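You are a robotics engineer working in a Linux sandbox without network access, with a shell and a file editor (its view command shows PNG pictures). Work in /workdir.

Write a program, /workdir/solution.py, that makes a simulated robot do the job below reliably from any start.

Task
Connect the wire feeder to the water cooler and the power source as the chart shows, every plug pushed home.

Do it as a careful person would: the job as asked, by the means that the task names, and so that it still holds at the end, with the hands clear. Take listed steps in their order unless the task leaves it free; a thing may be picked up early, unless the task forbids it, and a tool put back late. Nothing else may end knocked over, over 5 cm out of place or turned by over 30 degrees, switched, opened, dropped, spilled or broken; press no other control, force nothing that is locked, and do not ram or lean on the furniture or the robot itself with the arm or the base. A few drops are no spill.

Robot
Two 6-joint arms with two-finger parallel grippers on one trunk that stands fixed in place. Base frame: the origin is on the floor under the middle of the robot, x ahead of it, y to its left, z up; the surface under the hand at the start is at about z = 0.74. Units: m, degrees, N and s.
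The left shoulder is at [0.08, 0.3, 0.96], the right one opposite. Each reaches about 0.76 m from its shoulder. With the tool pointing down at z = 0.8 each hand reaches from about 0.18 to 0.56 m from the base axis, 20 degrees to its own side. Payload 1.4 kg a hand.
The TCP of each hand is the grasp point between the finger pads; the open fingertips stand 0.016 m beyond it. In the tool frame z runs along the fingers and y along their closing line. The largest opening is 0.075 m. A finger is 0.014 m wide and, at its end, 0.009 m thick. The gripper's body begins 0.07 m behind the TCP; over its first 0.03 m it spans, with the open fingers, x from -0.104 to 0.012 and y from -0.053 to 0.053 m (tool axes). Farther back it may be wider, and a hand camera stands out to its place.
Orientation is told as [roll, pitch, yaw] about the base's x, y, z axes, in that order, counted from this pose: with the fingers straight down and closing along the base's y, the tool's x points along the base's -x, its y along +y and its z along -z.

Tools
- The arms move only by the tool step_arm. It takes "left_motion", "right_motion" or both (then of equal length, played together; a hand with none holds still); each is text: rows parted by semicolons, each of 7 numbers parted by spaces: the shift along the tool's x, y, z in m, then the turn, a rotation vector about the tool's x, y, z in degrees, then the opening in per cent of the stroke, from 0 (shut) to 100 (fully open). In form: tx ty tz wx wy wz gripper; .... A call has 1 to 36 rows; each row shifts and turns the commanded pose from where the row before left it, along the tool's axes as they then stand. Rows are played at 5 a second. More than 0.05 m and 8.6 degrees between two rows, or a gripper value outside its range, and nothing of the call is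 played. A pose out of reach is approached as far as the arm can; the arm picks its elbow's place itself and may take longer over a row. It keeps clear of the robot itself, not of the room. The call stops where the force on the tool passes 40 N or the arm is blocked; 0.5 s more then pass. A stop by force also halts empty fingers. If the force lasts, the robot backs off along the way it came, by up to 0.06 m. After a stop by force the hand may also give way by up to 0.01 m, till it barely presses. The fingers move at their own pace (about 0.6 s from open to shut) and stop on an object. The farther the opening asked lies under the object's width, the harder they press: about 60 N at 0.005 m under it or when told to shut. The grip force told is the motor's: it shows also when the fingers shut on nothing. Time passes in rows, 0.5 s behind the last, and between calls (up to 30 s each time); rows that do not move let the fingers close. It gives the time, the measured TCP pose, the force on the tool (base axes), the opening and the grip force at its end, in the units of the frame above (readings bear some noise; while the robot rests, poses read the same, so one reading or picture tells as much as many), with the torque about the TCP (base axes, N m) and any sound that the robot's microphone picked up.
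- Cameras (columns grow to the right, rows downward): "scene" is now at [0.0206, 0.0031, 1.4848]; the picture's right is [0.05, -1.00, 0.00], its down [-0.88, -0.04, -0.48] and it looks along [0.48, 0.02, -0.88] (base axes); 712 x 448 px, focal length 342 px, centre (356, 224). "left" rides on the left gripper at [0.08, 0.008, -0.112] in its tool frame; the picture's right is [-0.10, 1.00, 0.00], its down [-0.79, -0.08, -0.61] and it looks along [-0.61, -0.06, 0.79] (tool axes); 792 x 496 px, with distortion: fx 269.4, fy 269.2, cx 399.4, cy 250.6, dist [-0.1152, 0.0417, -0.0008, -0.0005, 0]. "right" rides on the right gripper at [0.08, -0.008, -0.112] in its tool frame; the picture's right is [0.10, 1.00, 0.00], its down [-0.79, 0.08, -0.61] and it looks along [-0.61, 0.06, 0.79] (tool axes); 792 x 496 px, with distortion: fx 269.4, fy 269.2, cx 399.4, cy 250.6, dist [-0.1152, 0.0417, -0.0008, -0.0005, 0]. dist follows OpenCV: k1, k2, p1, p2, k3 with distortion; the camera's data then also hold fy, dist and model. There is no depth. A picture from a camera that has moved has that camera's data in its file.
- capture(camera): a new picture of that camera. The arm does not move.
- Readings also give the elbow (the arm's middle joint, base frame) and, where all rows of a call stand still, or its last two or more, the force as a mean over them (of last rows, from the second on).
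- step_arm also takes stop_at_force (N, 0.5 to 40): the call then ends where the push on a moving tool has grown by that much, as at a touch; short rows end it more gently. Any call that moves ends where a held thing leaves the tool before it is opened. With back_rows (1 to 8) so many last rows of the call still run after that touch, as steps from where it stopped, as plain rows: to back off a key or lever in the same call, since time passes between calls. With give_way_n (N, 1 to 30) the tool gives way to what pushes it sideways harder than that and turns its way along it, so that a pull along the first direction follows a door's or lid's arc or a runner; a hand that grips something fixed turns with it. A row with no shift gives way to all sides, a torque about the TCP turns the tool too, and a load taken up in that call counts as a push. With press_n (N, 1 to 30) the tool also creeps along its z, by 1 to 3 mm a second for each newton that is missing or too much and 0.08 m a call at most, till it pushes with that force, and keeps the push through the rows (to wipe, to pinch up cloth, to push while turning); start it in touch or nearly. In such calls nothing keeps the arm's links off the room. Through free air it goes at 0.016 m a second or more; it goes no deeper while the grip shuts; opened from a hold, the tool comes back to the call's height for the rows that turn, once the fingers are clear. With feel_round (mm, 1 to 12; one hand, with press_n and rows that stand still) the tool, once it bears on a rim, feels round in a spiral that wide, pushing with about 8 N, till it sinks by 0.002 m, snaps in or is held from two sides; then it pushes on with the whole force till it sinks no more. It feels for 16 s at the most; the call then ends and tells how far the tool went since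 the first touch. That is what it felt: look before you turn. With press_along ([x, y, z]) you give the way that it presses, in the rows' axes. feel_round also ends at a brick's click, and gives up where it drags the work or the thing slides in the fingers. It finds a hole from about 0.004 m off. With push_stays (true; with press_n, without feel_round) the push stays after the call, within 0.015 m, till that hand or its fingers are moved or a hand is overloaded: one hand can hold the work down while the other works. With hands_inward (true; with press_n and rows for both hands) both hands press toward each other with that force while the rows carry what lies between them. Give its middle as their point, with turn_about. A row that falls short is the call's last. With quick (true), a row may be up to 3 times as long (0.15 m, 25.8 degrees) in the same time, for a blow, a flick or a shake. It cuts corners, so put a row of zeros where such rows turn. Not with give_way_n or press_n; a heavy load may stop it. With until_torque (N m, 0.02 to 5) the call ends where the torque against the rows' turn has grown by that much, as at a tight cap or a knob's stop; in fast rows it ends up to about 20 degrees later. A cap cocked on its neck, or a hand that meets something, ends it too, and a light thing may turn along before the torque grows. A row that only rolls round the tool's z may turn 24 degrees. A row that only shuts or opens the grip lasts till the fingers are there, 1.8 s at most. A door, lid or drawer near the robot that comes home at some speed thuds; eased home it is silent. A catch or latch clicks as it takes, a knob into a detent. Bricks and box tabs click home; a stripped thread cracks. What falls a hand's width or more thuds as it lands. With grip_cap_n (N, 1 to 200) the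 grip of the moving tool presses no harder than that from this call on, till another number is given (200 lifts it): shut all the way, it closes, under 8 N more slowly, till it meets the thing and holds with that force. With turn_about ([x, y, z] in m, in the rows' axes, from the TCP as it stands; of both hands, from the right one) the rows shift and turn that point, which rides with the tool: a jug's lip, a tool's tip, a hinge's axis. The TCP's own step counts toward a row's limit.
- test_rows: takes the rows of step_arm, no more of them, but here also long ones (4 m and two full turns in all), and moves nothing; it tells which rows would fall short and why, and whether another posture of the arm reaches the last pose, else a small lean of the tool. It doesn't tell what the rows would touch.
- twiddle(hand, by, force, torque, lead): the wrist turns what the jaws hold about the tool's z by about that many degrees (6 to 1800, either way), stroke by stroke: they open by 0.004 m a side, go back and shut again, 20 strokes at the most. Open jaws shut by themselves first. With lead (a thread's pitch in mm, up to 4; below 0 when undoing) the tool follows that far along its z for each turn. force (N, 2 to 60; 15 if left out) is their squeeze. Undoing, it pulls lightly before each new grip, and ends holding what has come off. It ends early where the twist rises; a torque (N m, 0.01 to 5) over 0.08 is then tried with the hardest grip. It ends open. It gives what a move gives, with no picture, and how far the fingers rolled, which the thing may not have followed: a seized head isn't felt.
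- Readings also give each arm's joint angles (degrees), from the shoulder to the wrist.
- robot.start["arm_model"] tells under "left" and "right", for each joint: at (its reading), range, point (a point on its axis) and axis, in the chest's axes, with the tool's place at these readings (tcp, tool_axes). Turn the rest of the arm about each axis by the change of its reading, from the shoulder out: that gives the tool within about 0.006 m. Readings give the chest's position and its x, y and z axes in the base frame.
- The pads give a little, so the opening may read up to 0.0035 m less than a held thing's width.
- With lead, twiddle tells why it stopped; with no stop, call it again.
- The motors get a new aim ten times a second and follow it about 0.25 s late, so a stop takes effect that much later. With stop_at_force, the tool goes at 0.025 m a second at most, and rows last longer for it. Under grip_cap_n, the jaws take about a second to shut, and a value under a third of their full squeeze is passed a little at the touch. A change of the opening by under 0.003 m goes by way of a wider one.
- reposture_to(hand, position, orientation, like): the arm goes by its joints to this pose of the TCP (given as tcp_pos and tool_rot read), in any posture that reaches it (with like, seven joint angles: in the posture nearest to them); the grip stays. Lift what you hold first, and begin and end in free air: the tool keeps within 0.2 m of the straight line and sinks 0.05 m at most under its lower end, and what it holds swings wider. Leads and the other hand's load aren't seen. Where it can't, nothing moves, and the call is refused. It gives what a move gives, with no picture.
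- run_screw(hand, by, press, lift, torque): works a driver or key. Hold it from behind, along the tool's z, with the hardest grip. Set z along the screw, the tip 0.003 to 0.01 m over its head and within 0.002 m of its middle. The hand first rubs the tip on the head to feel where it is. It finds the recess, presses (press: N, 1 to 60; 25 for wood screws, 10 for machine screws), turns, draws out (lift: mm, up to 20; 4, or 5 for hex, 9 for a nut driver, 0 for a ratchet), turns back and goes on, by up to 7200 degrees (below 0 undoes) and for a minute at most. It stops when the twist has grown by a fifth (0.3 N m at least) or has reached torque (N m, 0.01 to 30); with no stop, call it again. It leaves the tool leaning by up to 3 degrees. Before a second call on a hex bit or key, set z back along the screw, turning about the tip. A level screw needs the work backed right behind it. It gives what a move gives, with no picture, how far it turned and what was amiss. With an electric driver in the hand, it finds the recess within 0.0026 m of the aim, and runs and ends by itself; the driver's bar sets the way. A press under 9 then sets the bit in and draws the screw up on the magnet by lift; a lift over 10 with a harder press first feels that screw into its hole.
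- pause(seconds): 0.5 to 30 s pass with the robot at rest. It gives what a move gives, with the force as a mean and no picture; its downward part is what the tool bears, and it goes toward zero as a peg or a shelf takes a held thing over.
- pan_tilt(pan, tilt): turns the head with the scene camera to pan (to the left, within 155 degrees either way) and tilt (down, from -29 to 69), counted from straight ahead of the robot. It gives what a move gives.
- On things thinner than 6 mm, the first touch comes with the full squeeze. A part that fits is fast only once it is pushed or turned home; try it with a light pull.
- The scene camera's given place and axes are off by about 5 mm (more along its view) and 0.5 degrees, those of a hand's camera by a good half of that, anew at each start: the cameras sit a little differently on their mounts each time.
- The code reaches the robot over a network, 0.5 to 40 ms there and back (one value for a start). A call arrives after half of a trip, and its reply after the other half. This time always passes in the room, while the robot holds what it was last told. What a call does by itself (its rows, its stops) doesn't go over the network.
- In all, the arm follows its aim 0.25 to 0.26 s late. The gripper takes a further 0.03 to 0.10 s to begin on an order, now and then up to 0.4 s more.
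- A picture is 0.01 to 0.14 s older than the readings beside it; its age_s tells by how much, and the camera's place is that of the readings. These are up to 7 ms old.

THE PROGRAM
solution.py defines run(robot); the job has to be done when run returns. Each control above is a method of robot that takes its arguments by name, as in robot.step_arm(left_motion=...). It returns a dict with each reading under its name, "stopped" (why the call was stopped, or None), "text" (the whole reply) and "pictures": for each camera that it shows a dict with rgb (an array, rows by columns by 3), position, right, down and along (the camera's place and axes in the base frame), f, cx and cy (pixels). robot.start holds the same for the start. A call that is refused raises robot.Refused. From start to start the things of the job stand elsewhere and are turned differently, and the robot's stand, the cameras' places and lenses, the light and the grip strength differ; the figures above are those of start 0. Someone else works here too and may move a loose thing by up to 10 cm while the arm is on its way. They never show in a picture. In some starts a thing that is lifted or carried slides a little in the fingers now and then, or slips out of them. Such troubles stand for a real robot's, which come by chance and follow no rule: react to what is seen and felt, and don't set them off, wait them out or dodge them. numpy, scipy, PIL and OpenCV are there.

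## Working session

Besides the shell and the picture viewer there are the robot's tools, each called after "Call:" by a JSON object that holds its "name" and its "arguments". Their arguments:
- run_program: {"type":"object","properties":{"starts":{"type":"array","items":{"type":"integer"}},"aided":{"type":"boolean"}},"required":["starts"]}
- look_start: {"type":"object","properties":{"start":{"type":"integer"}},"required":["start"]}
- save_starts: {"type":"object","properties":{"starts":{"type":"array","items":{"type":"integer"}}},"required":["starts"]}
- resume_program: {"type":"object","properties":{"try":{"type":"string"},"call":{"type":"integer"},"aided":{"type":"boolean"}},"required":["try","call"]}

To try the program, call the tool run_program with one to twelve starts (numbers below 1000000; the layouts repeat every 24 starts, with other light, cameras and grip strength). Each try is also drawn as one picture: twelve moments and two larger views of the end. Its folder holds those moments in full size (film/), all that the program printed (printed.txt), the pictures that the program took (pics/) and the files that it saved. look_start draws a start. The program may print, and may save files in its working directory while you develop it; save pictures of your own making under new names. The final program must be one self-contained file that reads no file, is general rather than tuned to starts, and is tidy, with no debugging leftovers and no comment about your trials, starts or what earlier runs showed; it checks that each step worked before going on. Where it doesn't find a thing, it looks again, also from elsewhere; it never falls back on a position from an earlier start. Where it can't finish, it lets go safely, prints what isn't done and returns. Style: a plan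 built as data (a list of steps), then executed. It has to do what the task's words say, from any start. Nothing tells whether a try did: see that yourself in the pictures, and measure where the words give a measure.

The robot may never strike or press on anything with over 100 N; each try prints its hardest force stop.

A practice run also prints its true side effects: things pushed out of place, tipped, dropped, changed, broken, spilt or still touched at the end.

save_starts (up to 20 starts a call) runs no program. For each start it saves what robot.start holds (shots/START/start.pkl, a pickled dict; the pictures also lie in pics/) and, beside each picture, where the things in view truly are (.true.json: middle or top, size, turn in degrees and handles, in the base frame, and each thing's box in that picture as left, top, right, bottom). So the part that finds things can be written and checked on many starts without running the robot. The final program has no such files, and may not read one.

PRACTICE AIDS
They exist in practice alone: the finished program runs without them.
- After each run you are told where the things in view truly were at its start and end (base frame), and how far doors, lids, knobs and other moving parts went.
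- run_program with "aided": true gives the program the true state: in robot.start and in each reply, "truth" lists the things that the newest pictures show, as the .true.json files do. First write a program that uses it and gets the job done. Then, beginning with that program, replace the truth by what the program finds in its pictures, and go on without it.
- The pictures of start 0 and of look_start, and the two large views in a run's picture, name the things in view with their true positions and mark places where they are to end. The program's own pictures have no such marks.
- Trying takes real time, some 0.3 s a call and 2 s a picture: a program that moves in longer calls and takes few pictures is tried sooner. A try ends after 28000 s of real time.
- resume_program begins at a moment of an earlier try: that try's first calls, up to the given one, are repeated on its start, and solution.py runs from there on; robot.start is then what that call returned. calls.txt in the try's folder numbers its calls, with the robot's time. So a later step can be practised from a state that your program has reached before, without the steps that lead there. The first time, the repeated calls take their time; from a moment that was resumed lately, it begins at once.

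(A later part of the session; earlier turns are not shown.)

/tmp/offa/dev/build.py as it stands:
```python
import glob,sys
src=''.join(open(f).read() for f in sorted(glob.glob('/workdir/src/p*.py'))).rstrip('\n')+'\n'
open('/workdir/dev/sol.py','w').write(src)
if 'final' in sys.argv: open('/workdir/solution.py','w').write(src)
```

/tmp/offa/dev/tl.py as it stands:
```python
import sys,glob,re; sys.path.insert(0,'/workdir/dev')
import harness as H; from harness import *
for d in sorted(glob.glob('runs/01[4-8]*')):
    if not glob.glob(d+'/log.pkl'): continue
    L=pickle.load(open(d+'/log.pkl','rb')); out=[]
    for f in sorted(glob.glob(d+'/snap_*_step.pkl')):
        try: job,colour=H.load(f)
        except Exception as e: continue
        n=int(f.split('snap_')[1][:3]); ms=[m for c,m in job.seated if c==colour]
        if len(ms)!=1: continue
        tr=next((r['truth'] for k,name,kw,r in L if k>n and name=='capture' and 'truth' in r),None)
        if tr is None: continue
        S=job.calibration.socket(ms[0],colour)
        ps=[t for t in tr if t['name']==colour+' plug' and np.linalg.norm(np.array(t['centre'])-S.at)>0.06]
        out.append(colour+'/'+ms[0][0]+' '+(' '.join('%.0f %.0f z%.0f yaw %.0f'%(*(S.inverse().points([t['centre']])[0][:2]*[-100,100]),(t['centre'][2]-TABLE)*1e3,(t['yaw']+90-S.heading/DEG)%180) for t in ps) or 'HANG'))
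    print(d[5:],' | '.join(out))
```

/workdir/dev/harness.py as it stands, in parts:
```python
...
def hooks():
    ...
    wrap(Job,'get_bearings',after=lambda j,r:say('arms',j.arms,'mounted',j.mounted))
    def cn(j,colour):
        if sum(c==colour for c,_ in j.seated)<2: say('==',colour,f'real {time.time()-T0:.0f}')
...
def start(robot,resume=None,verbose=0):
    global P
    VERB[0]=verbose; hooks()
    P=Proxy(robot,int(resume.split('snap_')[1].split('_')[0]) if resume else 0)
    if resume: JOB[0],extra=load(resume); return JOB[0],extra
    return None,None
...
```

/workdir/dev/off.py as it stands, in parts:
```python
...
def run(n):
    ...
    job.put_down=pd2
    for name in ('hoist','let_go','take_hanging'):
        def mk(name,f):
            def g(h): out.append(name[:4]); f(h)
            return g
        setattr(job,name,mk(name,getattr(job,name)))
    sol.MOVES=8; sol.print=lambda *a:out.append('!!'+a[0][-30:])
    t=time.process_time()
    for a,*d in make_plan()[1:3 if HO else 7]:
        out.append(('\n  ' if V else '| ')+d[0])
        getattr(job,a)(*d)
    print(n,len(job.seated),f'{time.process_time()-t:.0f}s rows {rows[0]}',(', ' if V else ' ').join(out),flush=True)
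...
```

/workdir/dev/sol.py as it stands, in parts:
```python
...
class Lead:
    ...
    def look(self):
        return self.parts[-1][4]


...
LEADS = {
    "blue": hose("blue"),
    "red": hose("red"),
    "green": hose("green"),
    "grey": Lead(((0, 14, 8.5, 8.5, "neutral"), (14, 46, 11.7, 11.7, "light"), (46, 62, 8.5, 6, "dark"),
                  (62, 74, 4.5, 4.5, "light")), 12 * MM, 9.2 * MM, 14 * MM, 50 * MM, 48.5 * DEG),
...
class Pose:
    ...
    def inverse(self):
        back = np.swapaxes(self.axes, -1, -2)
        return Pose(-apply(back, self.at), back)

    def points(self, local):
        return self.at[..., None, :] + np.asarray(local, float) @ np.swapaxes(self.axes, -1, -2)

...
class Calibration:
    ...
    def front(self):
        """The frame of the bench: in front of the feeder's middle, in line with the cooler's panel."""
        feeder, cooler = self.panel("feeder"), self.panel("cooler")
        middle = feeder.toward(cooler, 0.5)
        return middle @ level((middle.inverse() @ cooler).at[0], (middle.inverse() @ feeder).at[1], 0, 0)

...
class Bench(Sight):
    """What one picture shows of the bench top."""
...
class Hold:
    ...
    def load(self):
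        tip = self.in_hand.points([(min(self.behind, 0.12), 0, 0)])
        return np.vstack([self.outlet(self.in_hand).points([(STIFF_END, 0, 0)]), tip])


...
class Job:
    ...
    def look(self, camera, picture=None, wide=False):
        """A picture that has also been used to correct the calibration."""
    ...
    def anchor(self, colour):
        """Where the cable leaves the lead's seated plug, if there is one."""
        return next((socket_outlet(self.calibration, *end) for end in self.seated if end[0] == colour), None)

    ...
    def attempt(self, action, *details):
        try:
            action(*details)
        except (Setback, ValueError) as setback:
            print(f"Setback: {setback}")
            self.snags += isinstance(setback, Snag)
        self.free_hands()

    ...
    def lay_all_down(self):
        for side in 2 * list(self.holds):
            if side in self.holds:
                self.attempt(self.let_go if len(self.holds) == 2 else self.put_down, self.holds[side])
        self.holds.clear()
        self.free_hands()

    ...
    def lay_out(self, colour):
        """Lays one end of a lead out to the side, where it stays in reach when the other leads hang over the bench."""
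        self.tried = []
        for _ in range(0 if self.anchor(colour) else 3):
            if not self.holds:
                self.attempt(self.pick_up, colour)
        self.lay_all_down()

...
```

View /workdir/dev/g.png

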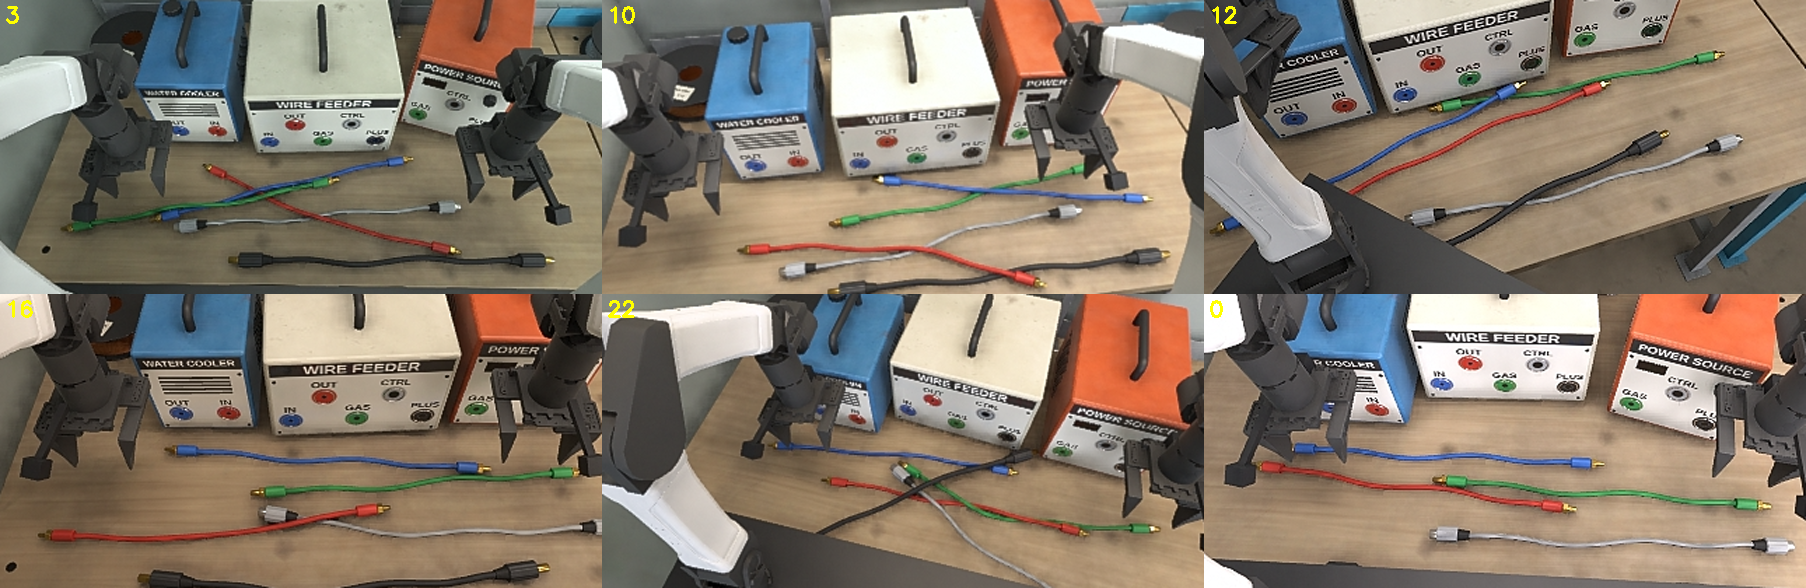

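```bash
cd /workdir; python3 - <<'E'
import sys; sys.path.insert(0,'dev'); from ed import Ed
e=Ed('p7')
e.sub('''    def lay_out(self, colour):
        """Lays one end of a lead out to the side, where it stays in reach when the other leads hang over the bench."""
        self.tried = []
        for _ in range(0 if self.anchor(colour) else 3):
            if not self.holds:
                self.attempt(self.pick_up, colour)
        self.lay_all_down()
''','''    def lay_out(self, colour, lifted=False):
        """Lays one end of a lead out to the side, where it stays in reach when the other leads hang over the bench."""
        self.tried = []
        for _ in range(0 if self.anchor(colour) else 3):
            if not self.holds:
                self.attempt(self.pick_up, colour)
        if lifted and self.holds:
            self.attempt(self.hoist, *self.holds.values())
        self.lay_all_down()

    def uncover(self, colour):
        """Lifts off what lies on a lead near the bench's edge, since that would fall when the lead is hoisted."""
        bench = self.bench("scene")
        for rider in LEADS:
            crossing = self.calibration.front.inverse().points(bench.crossing(LEADS[rider], LEADS[colour]))
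            if rider != colour and (crossing[:, 0] < -0.16).any():
                self.lay_out(rider, lifted=True)
''')
e.sub('''    right, left = [("connect", colour) for colour in ("black", "green", "grey")], [("connect", "blue"), ("connect", "red")]
    return [("get_bearings",), *right, ("lay_out", "red"), *left, *right, *left, ("report",)]
''','''    return [
        ("get_bearings",),
        ("uncover", "black"),
        ("connect", "black"),
        ("uncover", "green"),
        ("connect", "green"),
        ("uncover", "grey"),
        ("connect", "grey"),
        ("lay_out", "red"),
        ("connect", "blue"),
        ("connect", "red"),
        *(("connect", colour) for colour in ("black", "green", "grey", "blue", "red")),
        ("report",),
    ]
''')
e.sub('''                print(f"The {hold.colour} lead {'is caught' if self.snags > 2 else 'has slipped'}, and the {side} hand gives it up.")
                del self.holds[side]
''','''                print(f"The {hold.colour} lead {'is caught' if self.snags > 2 else 'has slipped'}, and the {side} hand gives it up.")
                del self.holds[side]
                self.snags = min(self.snags, 2)
''')
e=Ed('p4')
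e.sub('''        over, under = (np.vstack(''','''        over, under = (np.vstack(''')
E
sed -i 's/for a,\*d in make_plan()\[1:3 if HO else 7\]:/for a,*d in [s for s in make_plan()[1:10] if s[0]!="uncover"][:2 if HO else 6]:/' dev/off.py
sed -i "s/def cn(j,colour):/def cn(j,colour,**k):/" dev/harness.py
python3 dev/build.py; cd dev; (timeout 500 python3 off.py 13 > /tmp/r1.txt 2>&1 & timeout 500 python3 off.py 15 > /tmp/r2.txt 2>&1; wait); cat /tmp/r1.txt /tmp/r2.txt; python3 - <<'E'
import sys,pickle; sys.path.insert(0,'/workdir/dev')
from sol import *
import time
for n in (10,0):
    class R: pass
    r=R(); r.start=pickle.load(open(f'/workdir/shots/{n}/start.pkl','rb')); job=Job(r); b=Bench(job.look('scene',r.start['pictures']['scene']),job.calibration)
    job.bench=lambda c:b; job.lay_out=lambda *a,**k:print('lay',a,k)
    t=time.time()
    for c in ('black','green','grey'): print(c); job.uncover(c)
    print(time.time()-t)
E
```

```text
13 10 55s rows 878 | black L  hois take let_ take IN IN | green L  hois take let_ take IN IN | grey L  hois take let_ take IN IN | red L  down | blue L  hois take let_ take IN IN | red L  hois take let_ take IN IN
15 10 57s rows 956 | black L  hois take let_ take IN IN | green L  hois take let_ take IN IN | grey L  hois take let_ take IN IN | red L  down | blue L  hois take let_ take IN IN | red L  hois take let_ take IN IN
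black
lay ('red',) {'lifted': True}
green
grey
lay ('red',) {'lifted': True}
5.1935625076293945
black
green
grey
4.079516410827637
```

Call:
{"name": "run_program", "arguments": {"starts": [61,62,63,64,65,82], "aided": true}}

```text
start 61: the program ran to its end; ended at 937 s after 547 calls; force stops 1, the hardest at 40 N; side effects: none; picture: runs/035_start61/film.png
truly, at the start (base frame, m): blue hose middle [0.466, 0.187, 0.746]; blue plug middle [0.467, 0.435, 0.749], turned 173.0 degrees; blue plug middle [0.466, -0.061, 0.749], turned 178.0 degrees; red hose middle [0.375, 0.107, 0.746]; red plug middle [0.383, 0.355, 0.749], turned 173.0 degrees; red plug middle [0.367, -0.141, 0.749], turned 177.0 degrees; green hose middle [0.408, -0.086, 0.746]; green plug middle [0.433, 0.161, 0.749], turned 169.0 degrees; green plug middle [0.382, -0.333, 0.749], turned 173.0 degrees; grey lead middle [0.328, -0.08, 0.746]; grey plug middle [0.324, 0.171, 0.752], turned -179.0 degrees; grey plug middle [0.334, -0.331, 0.752], turned 1.0 degrees; black lead middle [0.286, 0.056, 0.748]; black plug middle [0.294, 0.317, 0.753], turned -2.0 degrees; black plug middle [0.277, -0.205, 0.753], turned 178.0 degrees; water cooler middle [0.646, 0.283, 0.861], turned -88.0 degrees
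truly, at the end (base frame, m): blue hose middle [0.394, 0.222, 0.783]; blue plug middle [0.509, 0.318, 0.794], turned 91.0 degrees; blue plug middle [0.53, 0.139, 0.795], turned 76.0 degrees; red hose middle [0.392, 0.156, 0.818]; red plug middle [0.512, 0.238, 0.794], turned 91.0 degrees; red plug middle [0.528, 0.085, 0.855], turned -93.0 degrees; green hose middle [0.385, -0.068, 0.79]; green plug middle [0.525, 0.03, 0.794], turned 89.0 degrees; green plug middle [0.492, -0.187, 0.795], turned -95.0 degrees; grey lead middle [0.373, -0.126, 0.842]; grey plug middle [0.516, -0.025, 0.854], turned 88.0 degrees; grey plug middle [0.48, -0.248, 0.855], turned -96.0 degrees; black lead middle [0.359, -0.181, 0.783]; black plug middle [0.51, -0.079, 0.794], turned 88.0 degrees; black plug middle [0.473, -0.309, 0.794], turned 86.0 degrees
seated 10 missing [] setbacks 1 real 1944 cpu 214

start 62: the program ran to its end; ended at 1112 s after 608 calls; force stops 0; side effects: none; picture: runs/035_start62/film.png
truly, at the start (base frame, m): blue hose middle [0.391, 0.07, 0.746]; blue plug middle [0.4, 0.317, 0.749], turned 176.0 degrees; blue plug middle [0.382, -0.178, 0.749], turned 174.0 degrees; red hose middle [0.297, 0.123, 0.746]; red plug middle [0.285, 0.37, 0.749], turned 177.0 degrees; red plug middle [0.308, -0.125, 0.749], turned -179.0 degrees; green hose middle [0.403, -0.177, 0.746]; green plug middle [0.413, 0.071, 0.749], turned 176.0 degrees; green plug middle [0.392, -0.426, 0.749], turned 173.0 degrees; grey lead middle [0.229, -0.076, 0.746]; grey plug middle [0.244, 0.174, 0.752], turned 177.0 degrees; grey plug middle [0.217, -0.327, 0.752], turned -3.0 degrees; black lead middle [0.276, 0.021, 0.748]; black plug middle [0.255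, 0.282, 0.753], turned 4.0 degrees; black plug middle [0.296, -0.239, 0.753], turned -175.0 degrees; water cooler middle [0.568, 0.288, 0.861], turned -90.0 degrees
truly, at the end (base frame, m): blue hose middle [0.308, 0.228, 0.782]; blue plug middle [0.433, 0.328, 0.794], turned 93.0 degrees; blue plug middle [0.433, 0.137, 0.795], turned -87.0 degrees; red hose middle [0.307, 0.159, 0.812]; red plug middle [0.433, 0.248, 0.794], turned 90.0 degrees; red plug middle [0.433, 0.082, 0.854], turned -16.0 degrees; green hose middle [0.314, -0.088, 0.795]; green plug middle [0.436, 0.028, 0.795], turned -88.0 degrees; green plug middle [0.438, -0.19, 0.795], turned 93.0 degrees; grey lead middle [0.309, -0.146, 0.846]; grey plug middle [0.432, -0.028, 0.854], turned 92.0 degrees; grey plug middle [0.435, -0.253, 0.856], turned -105.0 degrees; black lead middle [0.302, -0.202, 0.779]; black plug middle [0.431, -0.083, 0.794], turned 92.0 degrees; black plug middle [0.438, -0.314, 0.794], turned 96.0 degrees; water cooler middle [0.568, 0.288, 0.861], turned -90.0 degrees
seated 10 missing [] setbacks 3 real 2195 cpu 252

start 63: the program ran to its end; ended at 1039 s after 598 calls; force stops 0; side effects: none; picture: runs/035_start63/film.png
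truly, at the start (base frame, m): blue hose middle [0.45, 0.167, 0.749]; blue plug middle [0.385, 0.406, 0.749], turned 13.0 degrees; blue plug middle [0.519, -0.071, 0.75], turned -149.0 degrees; red hose middle [0.468, -0.105, 0.746]; red plug middle [0.502, 0.14, 0.749], turned 169.0 degrees; red plug middle [0.454, -0.353, 0.749], turned -1.0 degrees; green hose middle [0.44, -0.189, 0.746]; green plug middle [0.445, 0.059, 0.749], turned 177.0 degrees; green plug middle [0.436, -0.438, 0.749], turned 173.0 degrees; grey lead middle [0.364, -0.108, 0.746]; grey plug middle [0.335, 0.141, 0.752], turned -173.0 degrees; grey plug middle [0.397, -0.357, 0.752], turned 7.0 degrees; black lead middle [0.291, -0.192, 0.748]; black plug middle [0.284, 0.069, 0.753], turned 1.0 degrees; black plug middle [0.297, -0.453, 0.753], turned -178.0 degrees; power source middle [0.668, -0.339, 0.871], turned -87.0 degrees
truly, at the end (base frame, m): blue hose middle [0.408, 0.142, 0.78]; blue plug middle [0.545, 0.234, 0.794], turned 93.0 degrees; blue plug middle [0.521, 0.043, 0.795], turned -90.0 degrees; red hose middle [0.405, 0.073, 0.814]; red plug middle [0.543, 0.154, 0.795], turned 91.0 degrees; red plug middle [0.521, -0.012, 0.855], turned -90.0 degrees; green hose middle [0.39, -0.175, 0.79]; green plug middle [0.52, -0.067, 0.794], turned 90.0 degrees; green plug middle [0.508, -0.284, 0.795], turned -90.0 degrees; grey lead middle [0.386, -0.236, 0.841]; grey plug middle [0.514, -0.122, 0.855], turned 89.0 degrees; grey plug middle [0.505, -0.347, 0.855], turned 91.0 degrees; black lead middle [0.376, -0.293, 0.782]; black plug middle [0.511, -0.177, 0.794], turned 89.0 degrees; black plug middle [0.506, -0.408, 0.794], turned 91.0 degrees
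seated 10 missing [] setbacks 7 real 2123 cpu 237

start 64: the program ran to its end; ended at 1310 s after 753 calls; force stops 0; side effects: none; picture: runs/035_start64/film.png
truly, at the start (base frame, m): blue hose middle [0.48, -0.013, 0.746]; blue plug middle [0.501, 0.235, 0.749], turned 171.0 degrees; blue plug middle [0.459, -0.26, 0.749], turned 173.0 degrees; red hose middle [0.352, 0.158, 0.75]; red plug middle [0.347, 0.405, 0.749], turned 178.0 degrees; red plug middle [0.384, -0.087, 0.75], turned 8.0 degrees; green hose middle [0.433, -0.166, 0.746]; green plug middle [0.418, 0.082, 0.749], turned 176.0 degrees; green plug middle [0.448, -0.414, 0.749], turned -178.0 degrees; grey lead middle [0.35, -0.185, 0.746]; grey plug middle [0.376, 0.064, 0.752], turned 165.0 degrees; grey plug middle [0.349, -0.436, 0.752], turned 1.0 degrees; black lead middle [0.262, -0.037, 0.748]; black plug middle [0.272, 0.224, 0.753], turned -6.0 degrees; black plug middle [0.281, -0.297, 0.753], turned -173.0 degrees; water cooler middle [0.664, 0.189, 0.861], turned -90.0 degrees
truly, at the end (base frame, m): blue hose middle [0.396, 0.136, 0.78]; blue plug middle [0.53, 0.23, 0.794], turned 91.0 degrees; blue plug middle [0.513, 0.043, 0.795], turned -87.0 degrees; red hose middle [0.395, 0.066, 0.812]; red plug middle [0.529, 0.15, 0.795], turned -91.0 degrees; red plug middle [0.514, -0.012, 0.854], turned 86.0 degrees; green hose middle [0.399, -0.17, 0.789]; green plug middle [0.517, -0.066, 0.794], turned 87.0 degrees; green plug middle [0.533, -0.268, 0.795], turned 88.0 degrees; grey lead middle [0.392, -0.229, 0.84]; grey plug middle [0.513, -0.121, 0.855], turned -89.0 degrees; grey plug middle [0.526, -0.33, 0.855], turned 76.0 degrees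; black lead middle [0.382, -0.279, 0.777]; black plug middle [0.513, -0.176, 0.794], turned 90.0 degrees; black plug middle [0.521, -0.392, 0.794], turned -95.0 degrees
seated 10 missing [] setbacks 6 real 2658 cpu 284

start 65: the program ran to its end; ended at 1135 s after 636 calls; force stops 0; side effects: none; picture: runs/035_start65/film.png
truly, at the start (base frame, m): blue hose middle [0.446, 0.213, 0.746]; blue plug middle [0.471, 0.46, 0.749], turned -6.0 degrees; blue plug middle [0.426, -0.034, 0.749], turned 177.0 degrees; red hose middle [0.353, 0.148, 0.746]; red plug middle [0.39, 0.394, 0.749], turned 167.0 degrees; red plug middle [0.316, -0.097, 0.749], turned 170.0 degrees; green hose middle [0.42, -0.098, 0.746]; green plug middle [0.383, 0.147, 0.749], turned 8.0 degrees; green plug middle [0.461, -0.343, 0.749], turned -171.0 degrees; grey lead middle [0.29, -0.11, 0.746]; grey plug middle [0.288, 0.141, 0.752], turned -179.0 degrees; grey plug middle [0.296, -0.361, 0.752], turned 1.0 degrees; black lead middle [0.235, -0.077, 0.748]; black plug middle [0.227, 0.184, 0.753], turned 1.0 degrees; black plug middle [0.243, -0.338, 0.753], turned -178.0 degrees; power source middle [0.67, -0.333, 0.871], turned -105.0 degrees
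truly, at the end (base frame, m): blue hose middle [0.345, 0.175, 0.787]; blue plug middle [0.466, 0.267, 0.794], turned 92.0 degrees; blue plug middle [0.477, 0.093, 0.795], turned -95.0 degrees; red hose middle [0.345, 0.107, 0.816]; red plug middle [0.471, 0.188, 0.794], turned 93.0 degrees; red plug middle [0.475, 0.039, 0.855], turned -92.0 degrees; green hose middle [0.381, -0.124, 0.793]; green plug middle [0.473, -0.016, 0.794], turned 88.0 degrees; green plug middle [0.534, -0.232, 0.795], turned -104.0 degrees; grey lead middle [0.363, -0.176, 0.852]; grey plug middle [0.465, -0.071, 0.855], turned 87.0 degrees; grey plug middle [0.512, -0.29, 0.855], turned 83.0 degrees; black lead middle [0.345, -0.223, 0.774]; black plug middle [0.46, -0.125, 0.794], turned 87.0 degrees; black plug middle [0.495, -0.35, 0.794], turned -110.0 degrees; water cooler middle [0.602, 0.235, 0.861], turned -87.0 degrees
seated 10 missing [] setbacks 5 real 2278 cpu 246

start 82: the program ran to its end; ended at 953 s after 500 calls; force stops 3, the hardest at 83 N; side effects: hook red lead is still touched; picture: runs/035_start82/film.png
truly, at the start (base frame, m): blue hose middle [0.453, -0.247, 0.748]; blue plug middle [0.506, -0.005, 0.749], turned 168.0 degrees; blue plug middle [0.407, -0.491, 0.749], turned -11.0 degrees; red hose middle [0.351, -0.001, 0.749]; red plug middle [0.389, 0.243, 0.749], turned -3.0 degrees; red plug middle [0.272, -0.234, 0.753], turned 162.0 degrees; green hose middle [0.453, -0.166, 0.746]; green plug middle [0.425, 0.08, 0.749], turned 5.0 degrees; green plug middle [0.49, -0.412, 0.749], turned -173.0 degrees; grey lead middle [0.368, -0.087, 0.746]; grey plug middle [0.341, 0.162, 0.752], turned -178.0 degrees; grey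 plug middle [0.394, -0.336, 0.752], turned 0.0 degrees; black lead middle [0.291, -0.192, 0.748]; black plug middle [0.293, 0.069, 0.753], turned -179.0 degrees; black plug middle [0.29, -0.453, 0.753], turned -180.0 degrees; water cooler middle [0.66, 0.2, 0.861], turned -90.0 degrees
truly, at the end (base frame, m): blue hose middle [0.393, 0.142, 0.774]; blue plug middle [0.525, 0.24, 0.794], turned -86.0 degrees; blue plug middle [0.508, 0.042, 0.795], turned 91.0 degrees; red hose middle [0.286, 0.339, 1.28]; red plug middle [0.347, 0.15, 1.287], turned 29.0 degrees; red plug middle [0.251, 0.458, 1.098], turned -172.0 degrees; green hose middle [0.402, -0.183, 0.793]; green plug middle [0.508, -0.068, 0.795], turned 90.0 degrees; green plug middle [0.543, -0.287, 0.795], turned -91.0 degrees; grey lead middle [0.393, -0.24, 0.854]; grey plug middle [0.502, -0.123, 0.855], turned 90.0 degrees; grey plug middle [0.535, -0.348, 0.857], turned -96.0 degrees; black lead middle [0.382, -0.298, 0.785]; black plug middle [0.5, -0.179, 0.794], turned 90.0 degrees; black plug middle [0.531, -0.41, 0.794], turned 86.0 degrees
seated 8 missing ['red/f', 'red/c'] setbacks 11 real 1934 cpu 223
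```

```bash
cd /workdir/dev; python3 sm.py '035_start82' -c | cut -c1-2500; for s in 61 62 63 64 65; do echo == $s; grep -n '!!' ../runs/035_start$s/log.txt | cut -c1-140; done
```

```text
##### 035_start82
red 25s: [11] L 13/+31@86 s28 m13 0.81 hoist >L 18/+7@60 h67 dip-75 r-105 down >L 10/+1@-90 h48 dip-60 r45 >L 8/+20@45 h46 dip-60 r-30 >L 13/+34@90 h38 dip-40 r-45 >L 17/+46@90 h7
black 80s: [30] L 23/+14@90 s34 flip m12 0.83 hoist >L 10/+16@45 h68 dip-40 r-135 takeR38........[-1,-1,1] (m0.84) letgo >L 23/+28@90 h43 dip-20 r-60 R 22/-12@-45 h42 r45 >R 7/+11@0 h68 dip-60 r30 L 18/+14@150 h20 dip60 r15 takeL61....[-1,-0,1] (m0.92) >R 22/-11@-45 h42 r45 L 22/+25@45 h42 r-45 >L 9/-6@-0 h6 r-15 R 20/-46@-80 h7 ^6.9/4 pushLf85 roll-15 ok x1 >R 6/-29@-2 h6 r45 ^-6.9/-1 pushRp117 roll35 ok x1
green 269s: [145] L 10/+15@94 s28 flip r15 m9 0.85 hoist >L 6/+3@30 h64 dip-40 r-135 takeR153....[-1,-3,3] (m0.87) letgo >L 23/+26@90 h42 r-60 R 23/-10@-45 h42 r45 >R 10/+8@-0 h63 dip-50 r15 L 18/+12@105 h19 dip60 r-30 takeL176..[-0,0,1] (m0.87) >R 23/-10@-45 h42 r45 L 23/+24@45 h42 r-45 >L 8/+4@0 h6 R 20/-34@-90 h7 ^2.2/-0 pushLf195 ok x1 >R 5/-25@-2 h6 ^-4.2/-2 pushRp220 ok x1
grey 435s: [243] L 19/+23@92 s36 m12 0.82 hoist >L 11/+26@75 h54 r-60 >L 18/+0@135 h67 dip-75 takeR251...[0,-0,1] (m0.81) letgo >L 22/+26@60 h42 dip-20 r-45 R 22/-11@-45 h42 r45 >R 12/+9@-15 h64 dip-50 r30 L 16/+16@60 h22 dip45 r-30 takeL271.. !!273 the plug does not hang where it should; hoist >R 23/+26@105 h59 r-90 >R 12/+9@-15 h64 dip-50 r30 takeL276...[1,1,2] (m0.85) >R 22/-11@-45 h42 r45 L 22/+25@45 h42 r-45 >L 8/-2@0 h12 R 20/-40@-90 h7 ^-2.1/1 pushLf298 roll-5 ok x1 >R 5/-31@-2 h12 ^-3.0/-1 pushRp325 roll-5 ok x1
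red 630s: [347] L 17/+47@94 s28 flip m13 0.79 down >L 17/+48@90 h7
blue 656s: [361] L 3/+16@76 s28 flip l-20 r30 m1 0.59 hoist >L 7/+4@15 h64 dip-40 r-120 takeR368...[-0,-1,2] (m0.86) letgo >L 23/+26@75 h42 r-60 R 23/-10@-45 h42 r45 >R 10/+8@-0 h63 dip-50 r15 L 19/+10@135 h19 dip75 r-30 takeL389..[0,0,1] (m0.82) >R 23/-10@-45 h42 r45 L 23/+24@45 h42 r-45 >R 8/+7@0 h6 L 20/+44@80 h7 ^-2.0/2 pushRf409 ok x1 >L 6/+27@-0 h6 ^0.8/-1 pushLc436 ok x1
red 821s: [457] L 17/+47@90 s28 flip m13 0.80 hoist >L 11/+26@-75 h56 dip-20 r105 >L 6/+3@30 h64 dip-40 r-135 !!467  row 17 (left hand):  83 N ; hoist >L 5/+8@30 h61 dip-20 r-120 !!468  row 7 (left hand):  67 N ; hoist >L 5/+8@30 h61 dip-20 r-120 !!469  row 7 (left hand):  66 N ; !!469 !! The red lead is caught, and the left hand giv; [478] NOHOLD !!478 the red lead is not in view and in reach; [485] NOHOLD !!"
red 916s: [492] NOHOLD !!" [499] NOHOLD !!" !!499 the red lead is not in OUT of the feeder.; !!499 the red lead is not in IN of the cooler.;
== 61
6:[16 44s] !! Setback: a move was stopped in row 1 (left hand): the force on the tool passed its limit at 40 N (the readings are from after 
== 62
28:[56 125s] !! Setback: the hanging plug is out of reach
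79:[186 374s] !! Setback: the plug keeps swinging
132:[308 606s] !! Setback: the plug has slid in the fingers
== 63
34:[68 148s] !! Setback: the plug has slid in the fingers
78:[181 336s] !! Setback: a move was stopped in row 1 (left hand): the held thing left the tool; the commanded pose is now the measured one
79:[181 336s] !! The green lead has slipped, and the left hand gives it up.
151:[380 670s] !! Setback: a move was stopped in row 1 (left hand): the held thing left the tool; the commanded pose is now the measured one
152:[380 670s] !! The red lead has slipped, and the left hand gives it up.
197:[490 861s] !! Setback: a move was stopped in row 4 (left hand): the held thing left the tool; the commanded pose is now the measured one
198:[490 861s] !! The red lead has slipped, and the left hand gives it up.
== 64
42:[99 182s] !! Setback: the plug has slid in the fingers
155:[385 683s] !! Setback: the plug keeps swinging
175:[433 768s] !! Setback: the plug has slid in the fingers
209:[535 920s] !! The red lead has slipped, and the left hand gives it up.
232:[576 1006s] !! Setback: a move was stopped in row 16 (left hand): the held thing left the tool; the commanded pose is now the measured o
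233:[576 1006s] !! The blue lead has slipped, and the left hand gives it up.
== 65
11:[20 60s] !! Setback: the plug does not hang where it should
17:[24 76s] !! Setback: the plug does not hang where it should
45:[91 192s] !! Setback: the plug has slid in the fingers
57:[110 225s] !! Setback: the plug does not hang where it should
113:[246 471s] !! Setback: the plug keeps swinging
```

View /workdir/runs/035_start82/film.png

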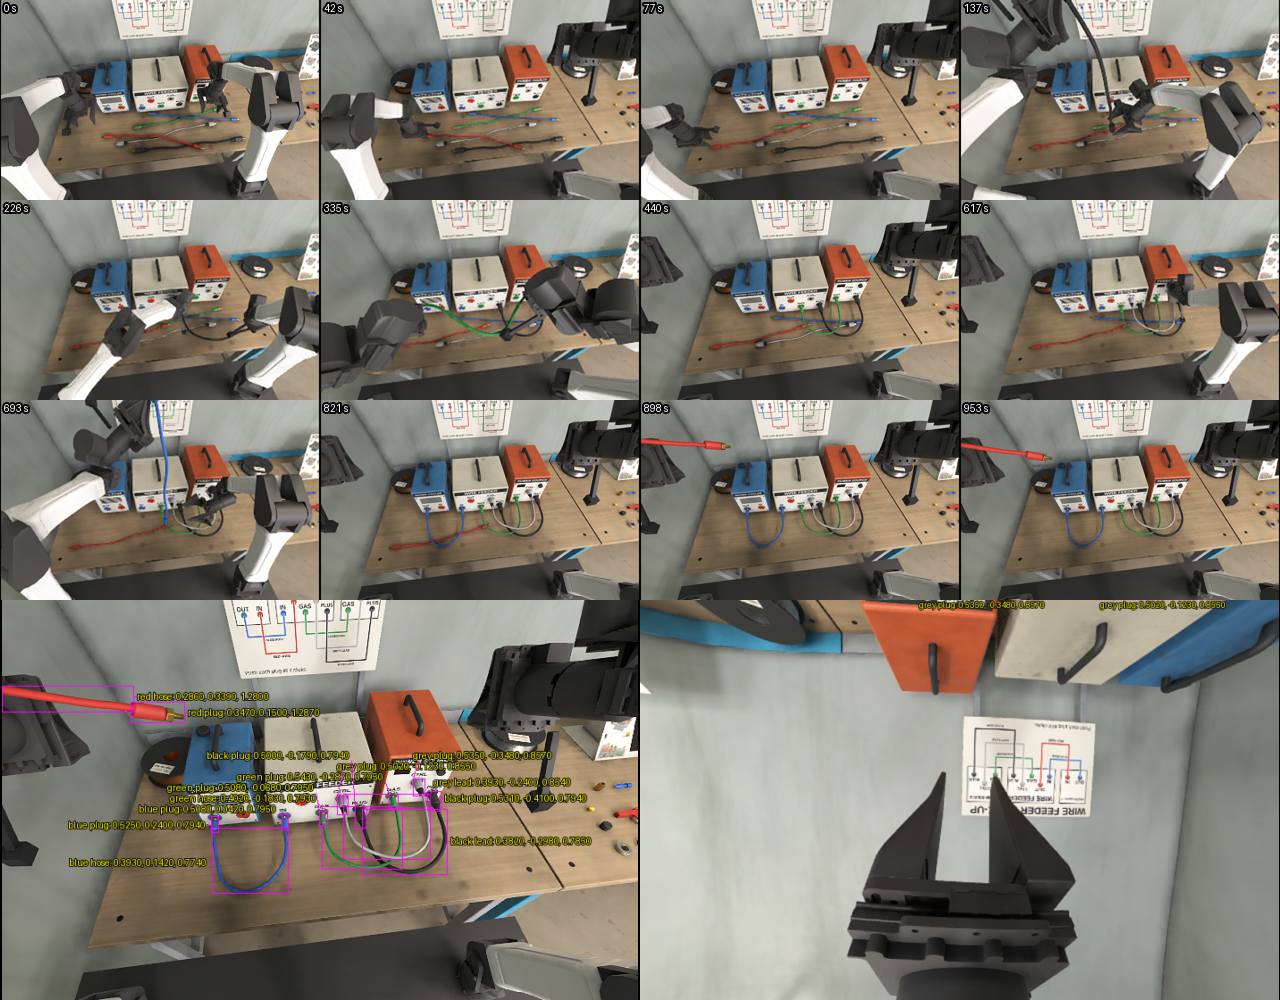

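```bash
cd /workdir/dev; cat tl.py | head -30; python3 tl.py 035_start82 460 472 -j; cat path2.py | head -40; sed -n 1,60p hk.py
```

```text
"""tl.py run from to [colour]: log lines plus true places of a lead at each capture"""
import sys,pickle,re,numpy as np
run,a,b=sys.argv[1],int(sys.argv[2]),int(sys.argv[3]); col=sys.argv[4] if len(sys.argv)>4 else None; J='-j' in sys.argv
L={}
for l in open(f'/workdir/runs/{run}/log.txt'):
    m=re.match(r'\[(\d+) ',l)
    if m: L.setdefault(int(m[1]),[]).append(re.sub(' +',' ',l.rstrip())[:170])
for n,name,kw,r in pickle.load(open(f'/workdir/runs/{run}/log.pkl','rb')):
    if not a<=n<=b: continue
    if name=='capture' and col:
        for t in r.get('truth',[]):
            if t['name'].startswith(col) and not J: print('   ',n,t['name'][len(col)+1:],t['centre'],t.get('corners',''),t.get('tilt',''))
    if name=='step_arm' and J:
        for s in('left','right'):
            if s+'_motion' in kw: print('   ',n,s[0],kw[s+'_motion'].count(';')+1,np.round(r[s+'_tcp_pos'],3),np.round(r[s+'_joint angles']).astype(int),np.round(r[s+'_contact_force']),r[s+'_opening'])
    for l in L.get(n,[]): print(l)
    460 l 3 [0.351 0.402 0.789] [ -12   25    0  122   39   89 -104] [-3. -0.  2.] 0.0313
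    461 l 8 [0.352 0.396 0.753] [ -11   31    0  123   32   89 -103] [-3. -1.  1.] 0.0313
    462 l 2 [0.352 0.396 0.753] [ -11   31    0  123   32   89 -103] [ 0.  0. -0.] 0.0162
[462 834s] shut 0.0162 F [ 0. 0. -0.4] tool err [ 1.1 -0.5 -0. ] [ 0.2 0.1 -0.1]
    463 l 3 [0.351 0.407 0.818] [ -13   21    0  119   45   89 -105] [ 3.  0. -1.] 0.0162
[463 836s] hoist L
[463 836s] carry L 11/+26@-75 h56 dip-20 r105
    464 l 36 [0.469 0.286 1.005] [ 11  -6   0 122   8 114   5] [ 3. -1.  0.] 0.0161
    465 l 35 [0.43  0.187 1.274] [ 31 -24   0 124 -26 138  92] [ 0. -1. -2.] 0.0161
[465 854s] carry L 6/+3@30 h64 dip-40 r-135
    466 l 36 [0.523 0.038 1.334] [ 29   9   0  94 -50  83 -24] [-2.  2. -2.] 0.0161
    467 l 27 [ 0.538 -0.005  1.358] [ 28  24   0  78 -60  64 -38] [ 7. -1.  0.] 0.0162
[467 866s] | the left forearm leant on something, up to 82 N
[467 866s] | stopped in row 17 (left hand): the force on the tool passed its limit at 83 N (the readings are from after the stop); th
[467 866s] !! Setback: a move was stopped in row 17 (left hand): the force on the tool passed its limit at 83 N (the readings are from after the stop); the commanded pose
[467 866s] hoist L
[467 866s] carry L 5/+8@30 h61 dip-20 r-120
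    468 l 15 [0.538 0.007 1.34 ] [ 26  20   0  84 -58  63 -39] [ 4.  2. -2.] 0.0162
[468 871s] | the left forearm leant on something, up to 66 N
[468 871s] | stopped in row 7 (left hand): the force on the tool passed its limit at 67 N (the readings are from after the stop); the
[468 871s] !! Setback: a move was stopped in row 7 (left hand): the force on the tool passed its limit at 67 N (the readings are from after the stop); the commanded pose 
[468 871s] hoist L
[468 871s] carry L 5/+8@30 h61 dip-20 r-120
    469 l 15 [0.536 0.013 1.328] [ 26  18   0  88 -56  63 -39] [ 4.  1. -1.] 0.0162
[469 876s] | the left forearm leant on something, up to 65 N
[469 876s] | stopped in row 7 (left hand): the force on the tool passed its limit at 66 N (the readings are from after the stop); the
[469 876s] !! Setback: a move was stopped in row 7 (left hand): the force on the tool passed its limit at 66 N (the readings are from after the stop); the commanded pose 
[469 876s] !! The red lead is caught, and the left hand gives it up.
    470 l 2 [0.536 0.013 1.328] [ 26  18   0  88 -56  62 -40] [ 7. -1. -0.] 0.0312
[470 877s] | the left forearm leant on something, up to 12 N
    471 l 15 [0.372 0.301 1.206] [  1 -18   0  82  58  93   0] [-0. -1. -3.] 0.0312
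[471 880s] | the left forearm leant on something, up to 18 N
"""path2.py run from to [step]: TCP along commanded rows (feeder frame) and joints"""
import sys,glob,pickle; sys.path.insert(0,'/workdir/dev')
import harness as H; from sol import *
run,lo,hi=sys.argv[1],int(sys.argv[2]),int(sys.argv[3]); d='/workdir/runs/'+run
L=pickle.load(open(d+'/log.pkl','rb')); snaps=sorted(glob.glob(d+'/snap_*'))
f=[s for s in snaps if int(s.split('snap_')[1][:3])<lo][-1]; job,_=H.load(f); H.JOB[0]=job
def pose(r,s): return Pose(np.array(r[s+'_tcp_pos'],float),Rotation.from_euler('xyz',r[s+'_tool_rot'],degrees=True).as_matrix()@np.diag([-1.,1,-1]))
last=None; k=int(sys.argv[4]) if len(sys.argv)>4 else 1
for n,name,kw,r in L:
    if lo<=n<=hi and name=='step_arm':
        for s in SIDES:
            if s+'_motion' in kw:
                p=pose(last,s); out=[]
                for row in kw[s+'_motion'].split(';'):
                    v=np.array(row.split(),float); p=p.nudged(np.r_[v[:3],v[3:6]*DEG]); t=job.calibration.true_tool(s,p)
                    out.append(H.fr(t).split('@')[0]+f' h{(t.at[2]-TABLE)*100:.0f}'+(' '+str(np.round(backward(s,p)/DEG).astype(int)) if '-j' in sys.argv else ''))
                print(n,s,' | '.join(out[::k]))
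    if 'left_tcp_pos' in r: last=r
"""hk.py run start:call...: where a quasi-static cable passes each hand's camera along a logged two-hand move"""
from fv import *
import harness as H
from scipy.optimize import minimize
N=22
def rod(a,b,L,x0=None):
    h=L/N; EI=0.105**3*0.8
    if x0 is None:
        t=np.linspace(0,1,N+1)[:,None]; arm=0.75*(L-0.7*np.linalg.norm(a.at-b.at))
        x0=(a.at+t*t*(3-2*t)*(b.at-a.at)+3*t*(1-t)*arm*((1-t)*a.ahead+t*b.ahead))[1:-1]
    def f(x):
        p=np.vstack([a.at-h*a.ahead,a.at,x.reshape(-1,3),b.at,b.at-h*b.ahead]); g=np.zeros_like(p)
        c=p[2:]-2*p[1:-1]+p[:-2]; k=np.ones((len(c),1))*EI/h**3; k[[0,-1]]*=2; E=0.5*(k*c*c).sum(); g[2:]+=k*c; g[1:-1]-=2*k*c; g[:-2]+=k*c
        d=np.diff(p[1:-1],axis=0); l=np.linalg.norm(d,axis=1); K=3000; E+=0.5*K*((l-h)**2).sum(); u=K*((l-h)/l)[:,None]*d; g[2:-1]+=u; g[1:-2]-=u
        E+=h*p[2:-2,2].sum(); g[2:-2,2]+=h
        return E*1e3,g[2:-2].ravel()*1e3
    r=minimize(f,x0.ravel(),jac=True,method='L-BFGS-B',options=dict(maxiter=1500,ftol=1e-13)); x=r.x.reshape(-1,3)
    return np.vstack([a.at,x,b.at]),x
def rows(read,text):
    out=[read]
    for r in text.split(';'):
        v=np.array(r.split(),float); out.append(out[-1].nudged(np.r_[v[:3],v[3:6]*DEG]))
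    return out
def rd(r,side): return Pose(np.array(r[side+'_tcp_pos']),Rotation.from_euler('xyz',r[side+'_tool_rot'],degrees=True).as_matrix()@np.diag([-1.,1,-1]))
def passing(hold,tool,p):
    s=tool@hold.in_hand; q=s.inverse().points(p); c=s.inverse().points(tool.points([(0.085,0,-0.118)]))[0]
    if c[0]>0 or c[2]>0.05: return None
    i=np.argmax(q[:,0]<c[0])
    if i==0: return (99,-99)
    w=(c[0]-q[i-1,0])/(q[i,0]-q[i-1,0]); return tuple(np.rint((q[i-1]+w*(q[i]-q[i-1])-c)[1:]*1e3).astype(int))
if __name__=='__main__':
  for a in sys.argv[2:]:
    s,n=a.split(':'); n=int(n); d=f'/workdir/runs/{sys.argv[1]}_start{s}'; log=pickle.load(open(d+'/log.pkl','rb'))
    job,_=H.load([f for f in sorted(glob.glob(d+'/snap_*step.pkl')) if int(f.split('snap_')[1][:3])<n][-1]); x=None; out={s:[] for s in SIDES}
    for k in (n,n+1):
        prev=[l for l in log if l[0]<k and 'left_tcp_pos' in l[3]][-1][3]; kw=[l for l in log if l[0]==k][0][2]
        if 'left_motion' not in kw or 'right_motion' not in kw: continue
        R={s:[job.calibration.true_tool(s,t) for t in rows(rd(prev,s),kw[s+'_motion'])] for s in SIDES}
        for i in range(len(R['left'])):
            o=[job.holds[s].outlet(R[s][i]@job.holds[s].in_hand) for s in SIDES]; p,x=rod(*o,job.cable,x)
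            if i%2==0:
                for s,pp in zip(SIDES,(p,p[::-1])):
                    r=passing(job.holds[s],R[s][i],pp)
                    if r: out[s].append('%d,%d'%r)
        for s in SIDES: out[s].append('|')
    print(a,job.holds['left'].colour)
    for s in SIDES:
        if len(out[s])>2: print('   ',s[0],' '.join(out[s]))
```

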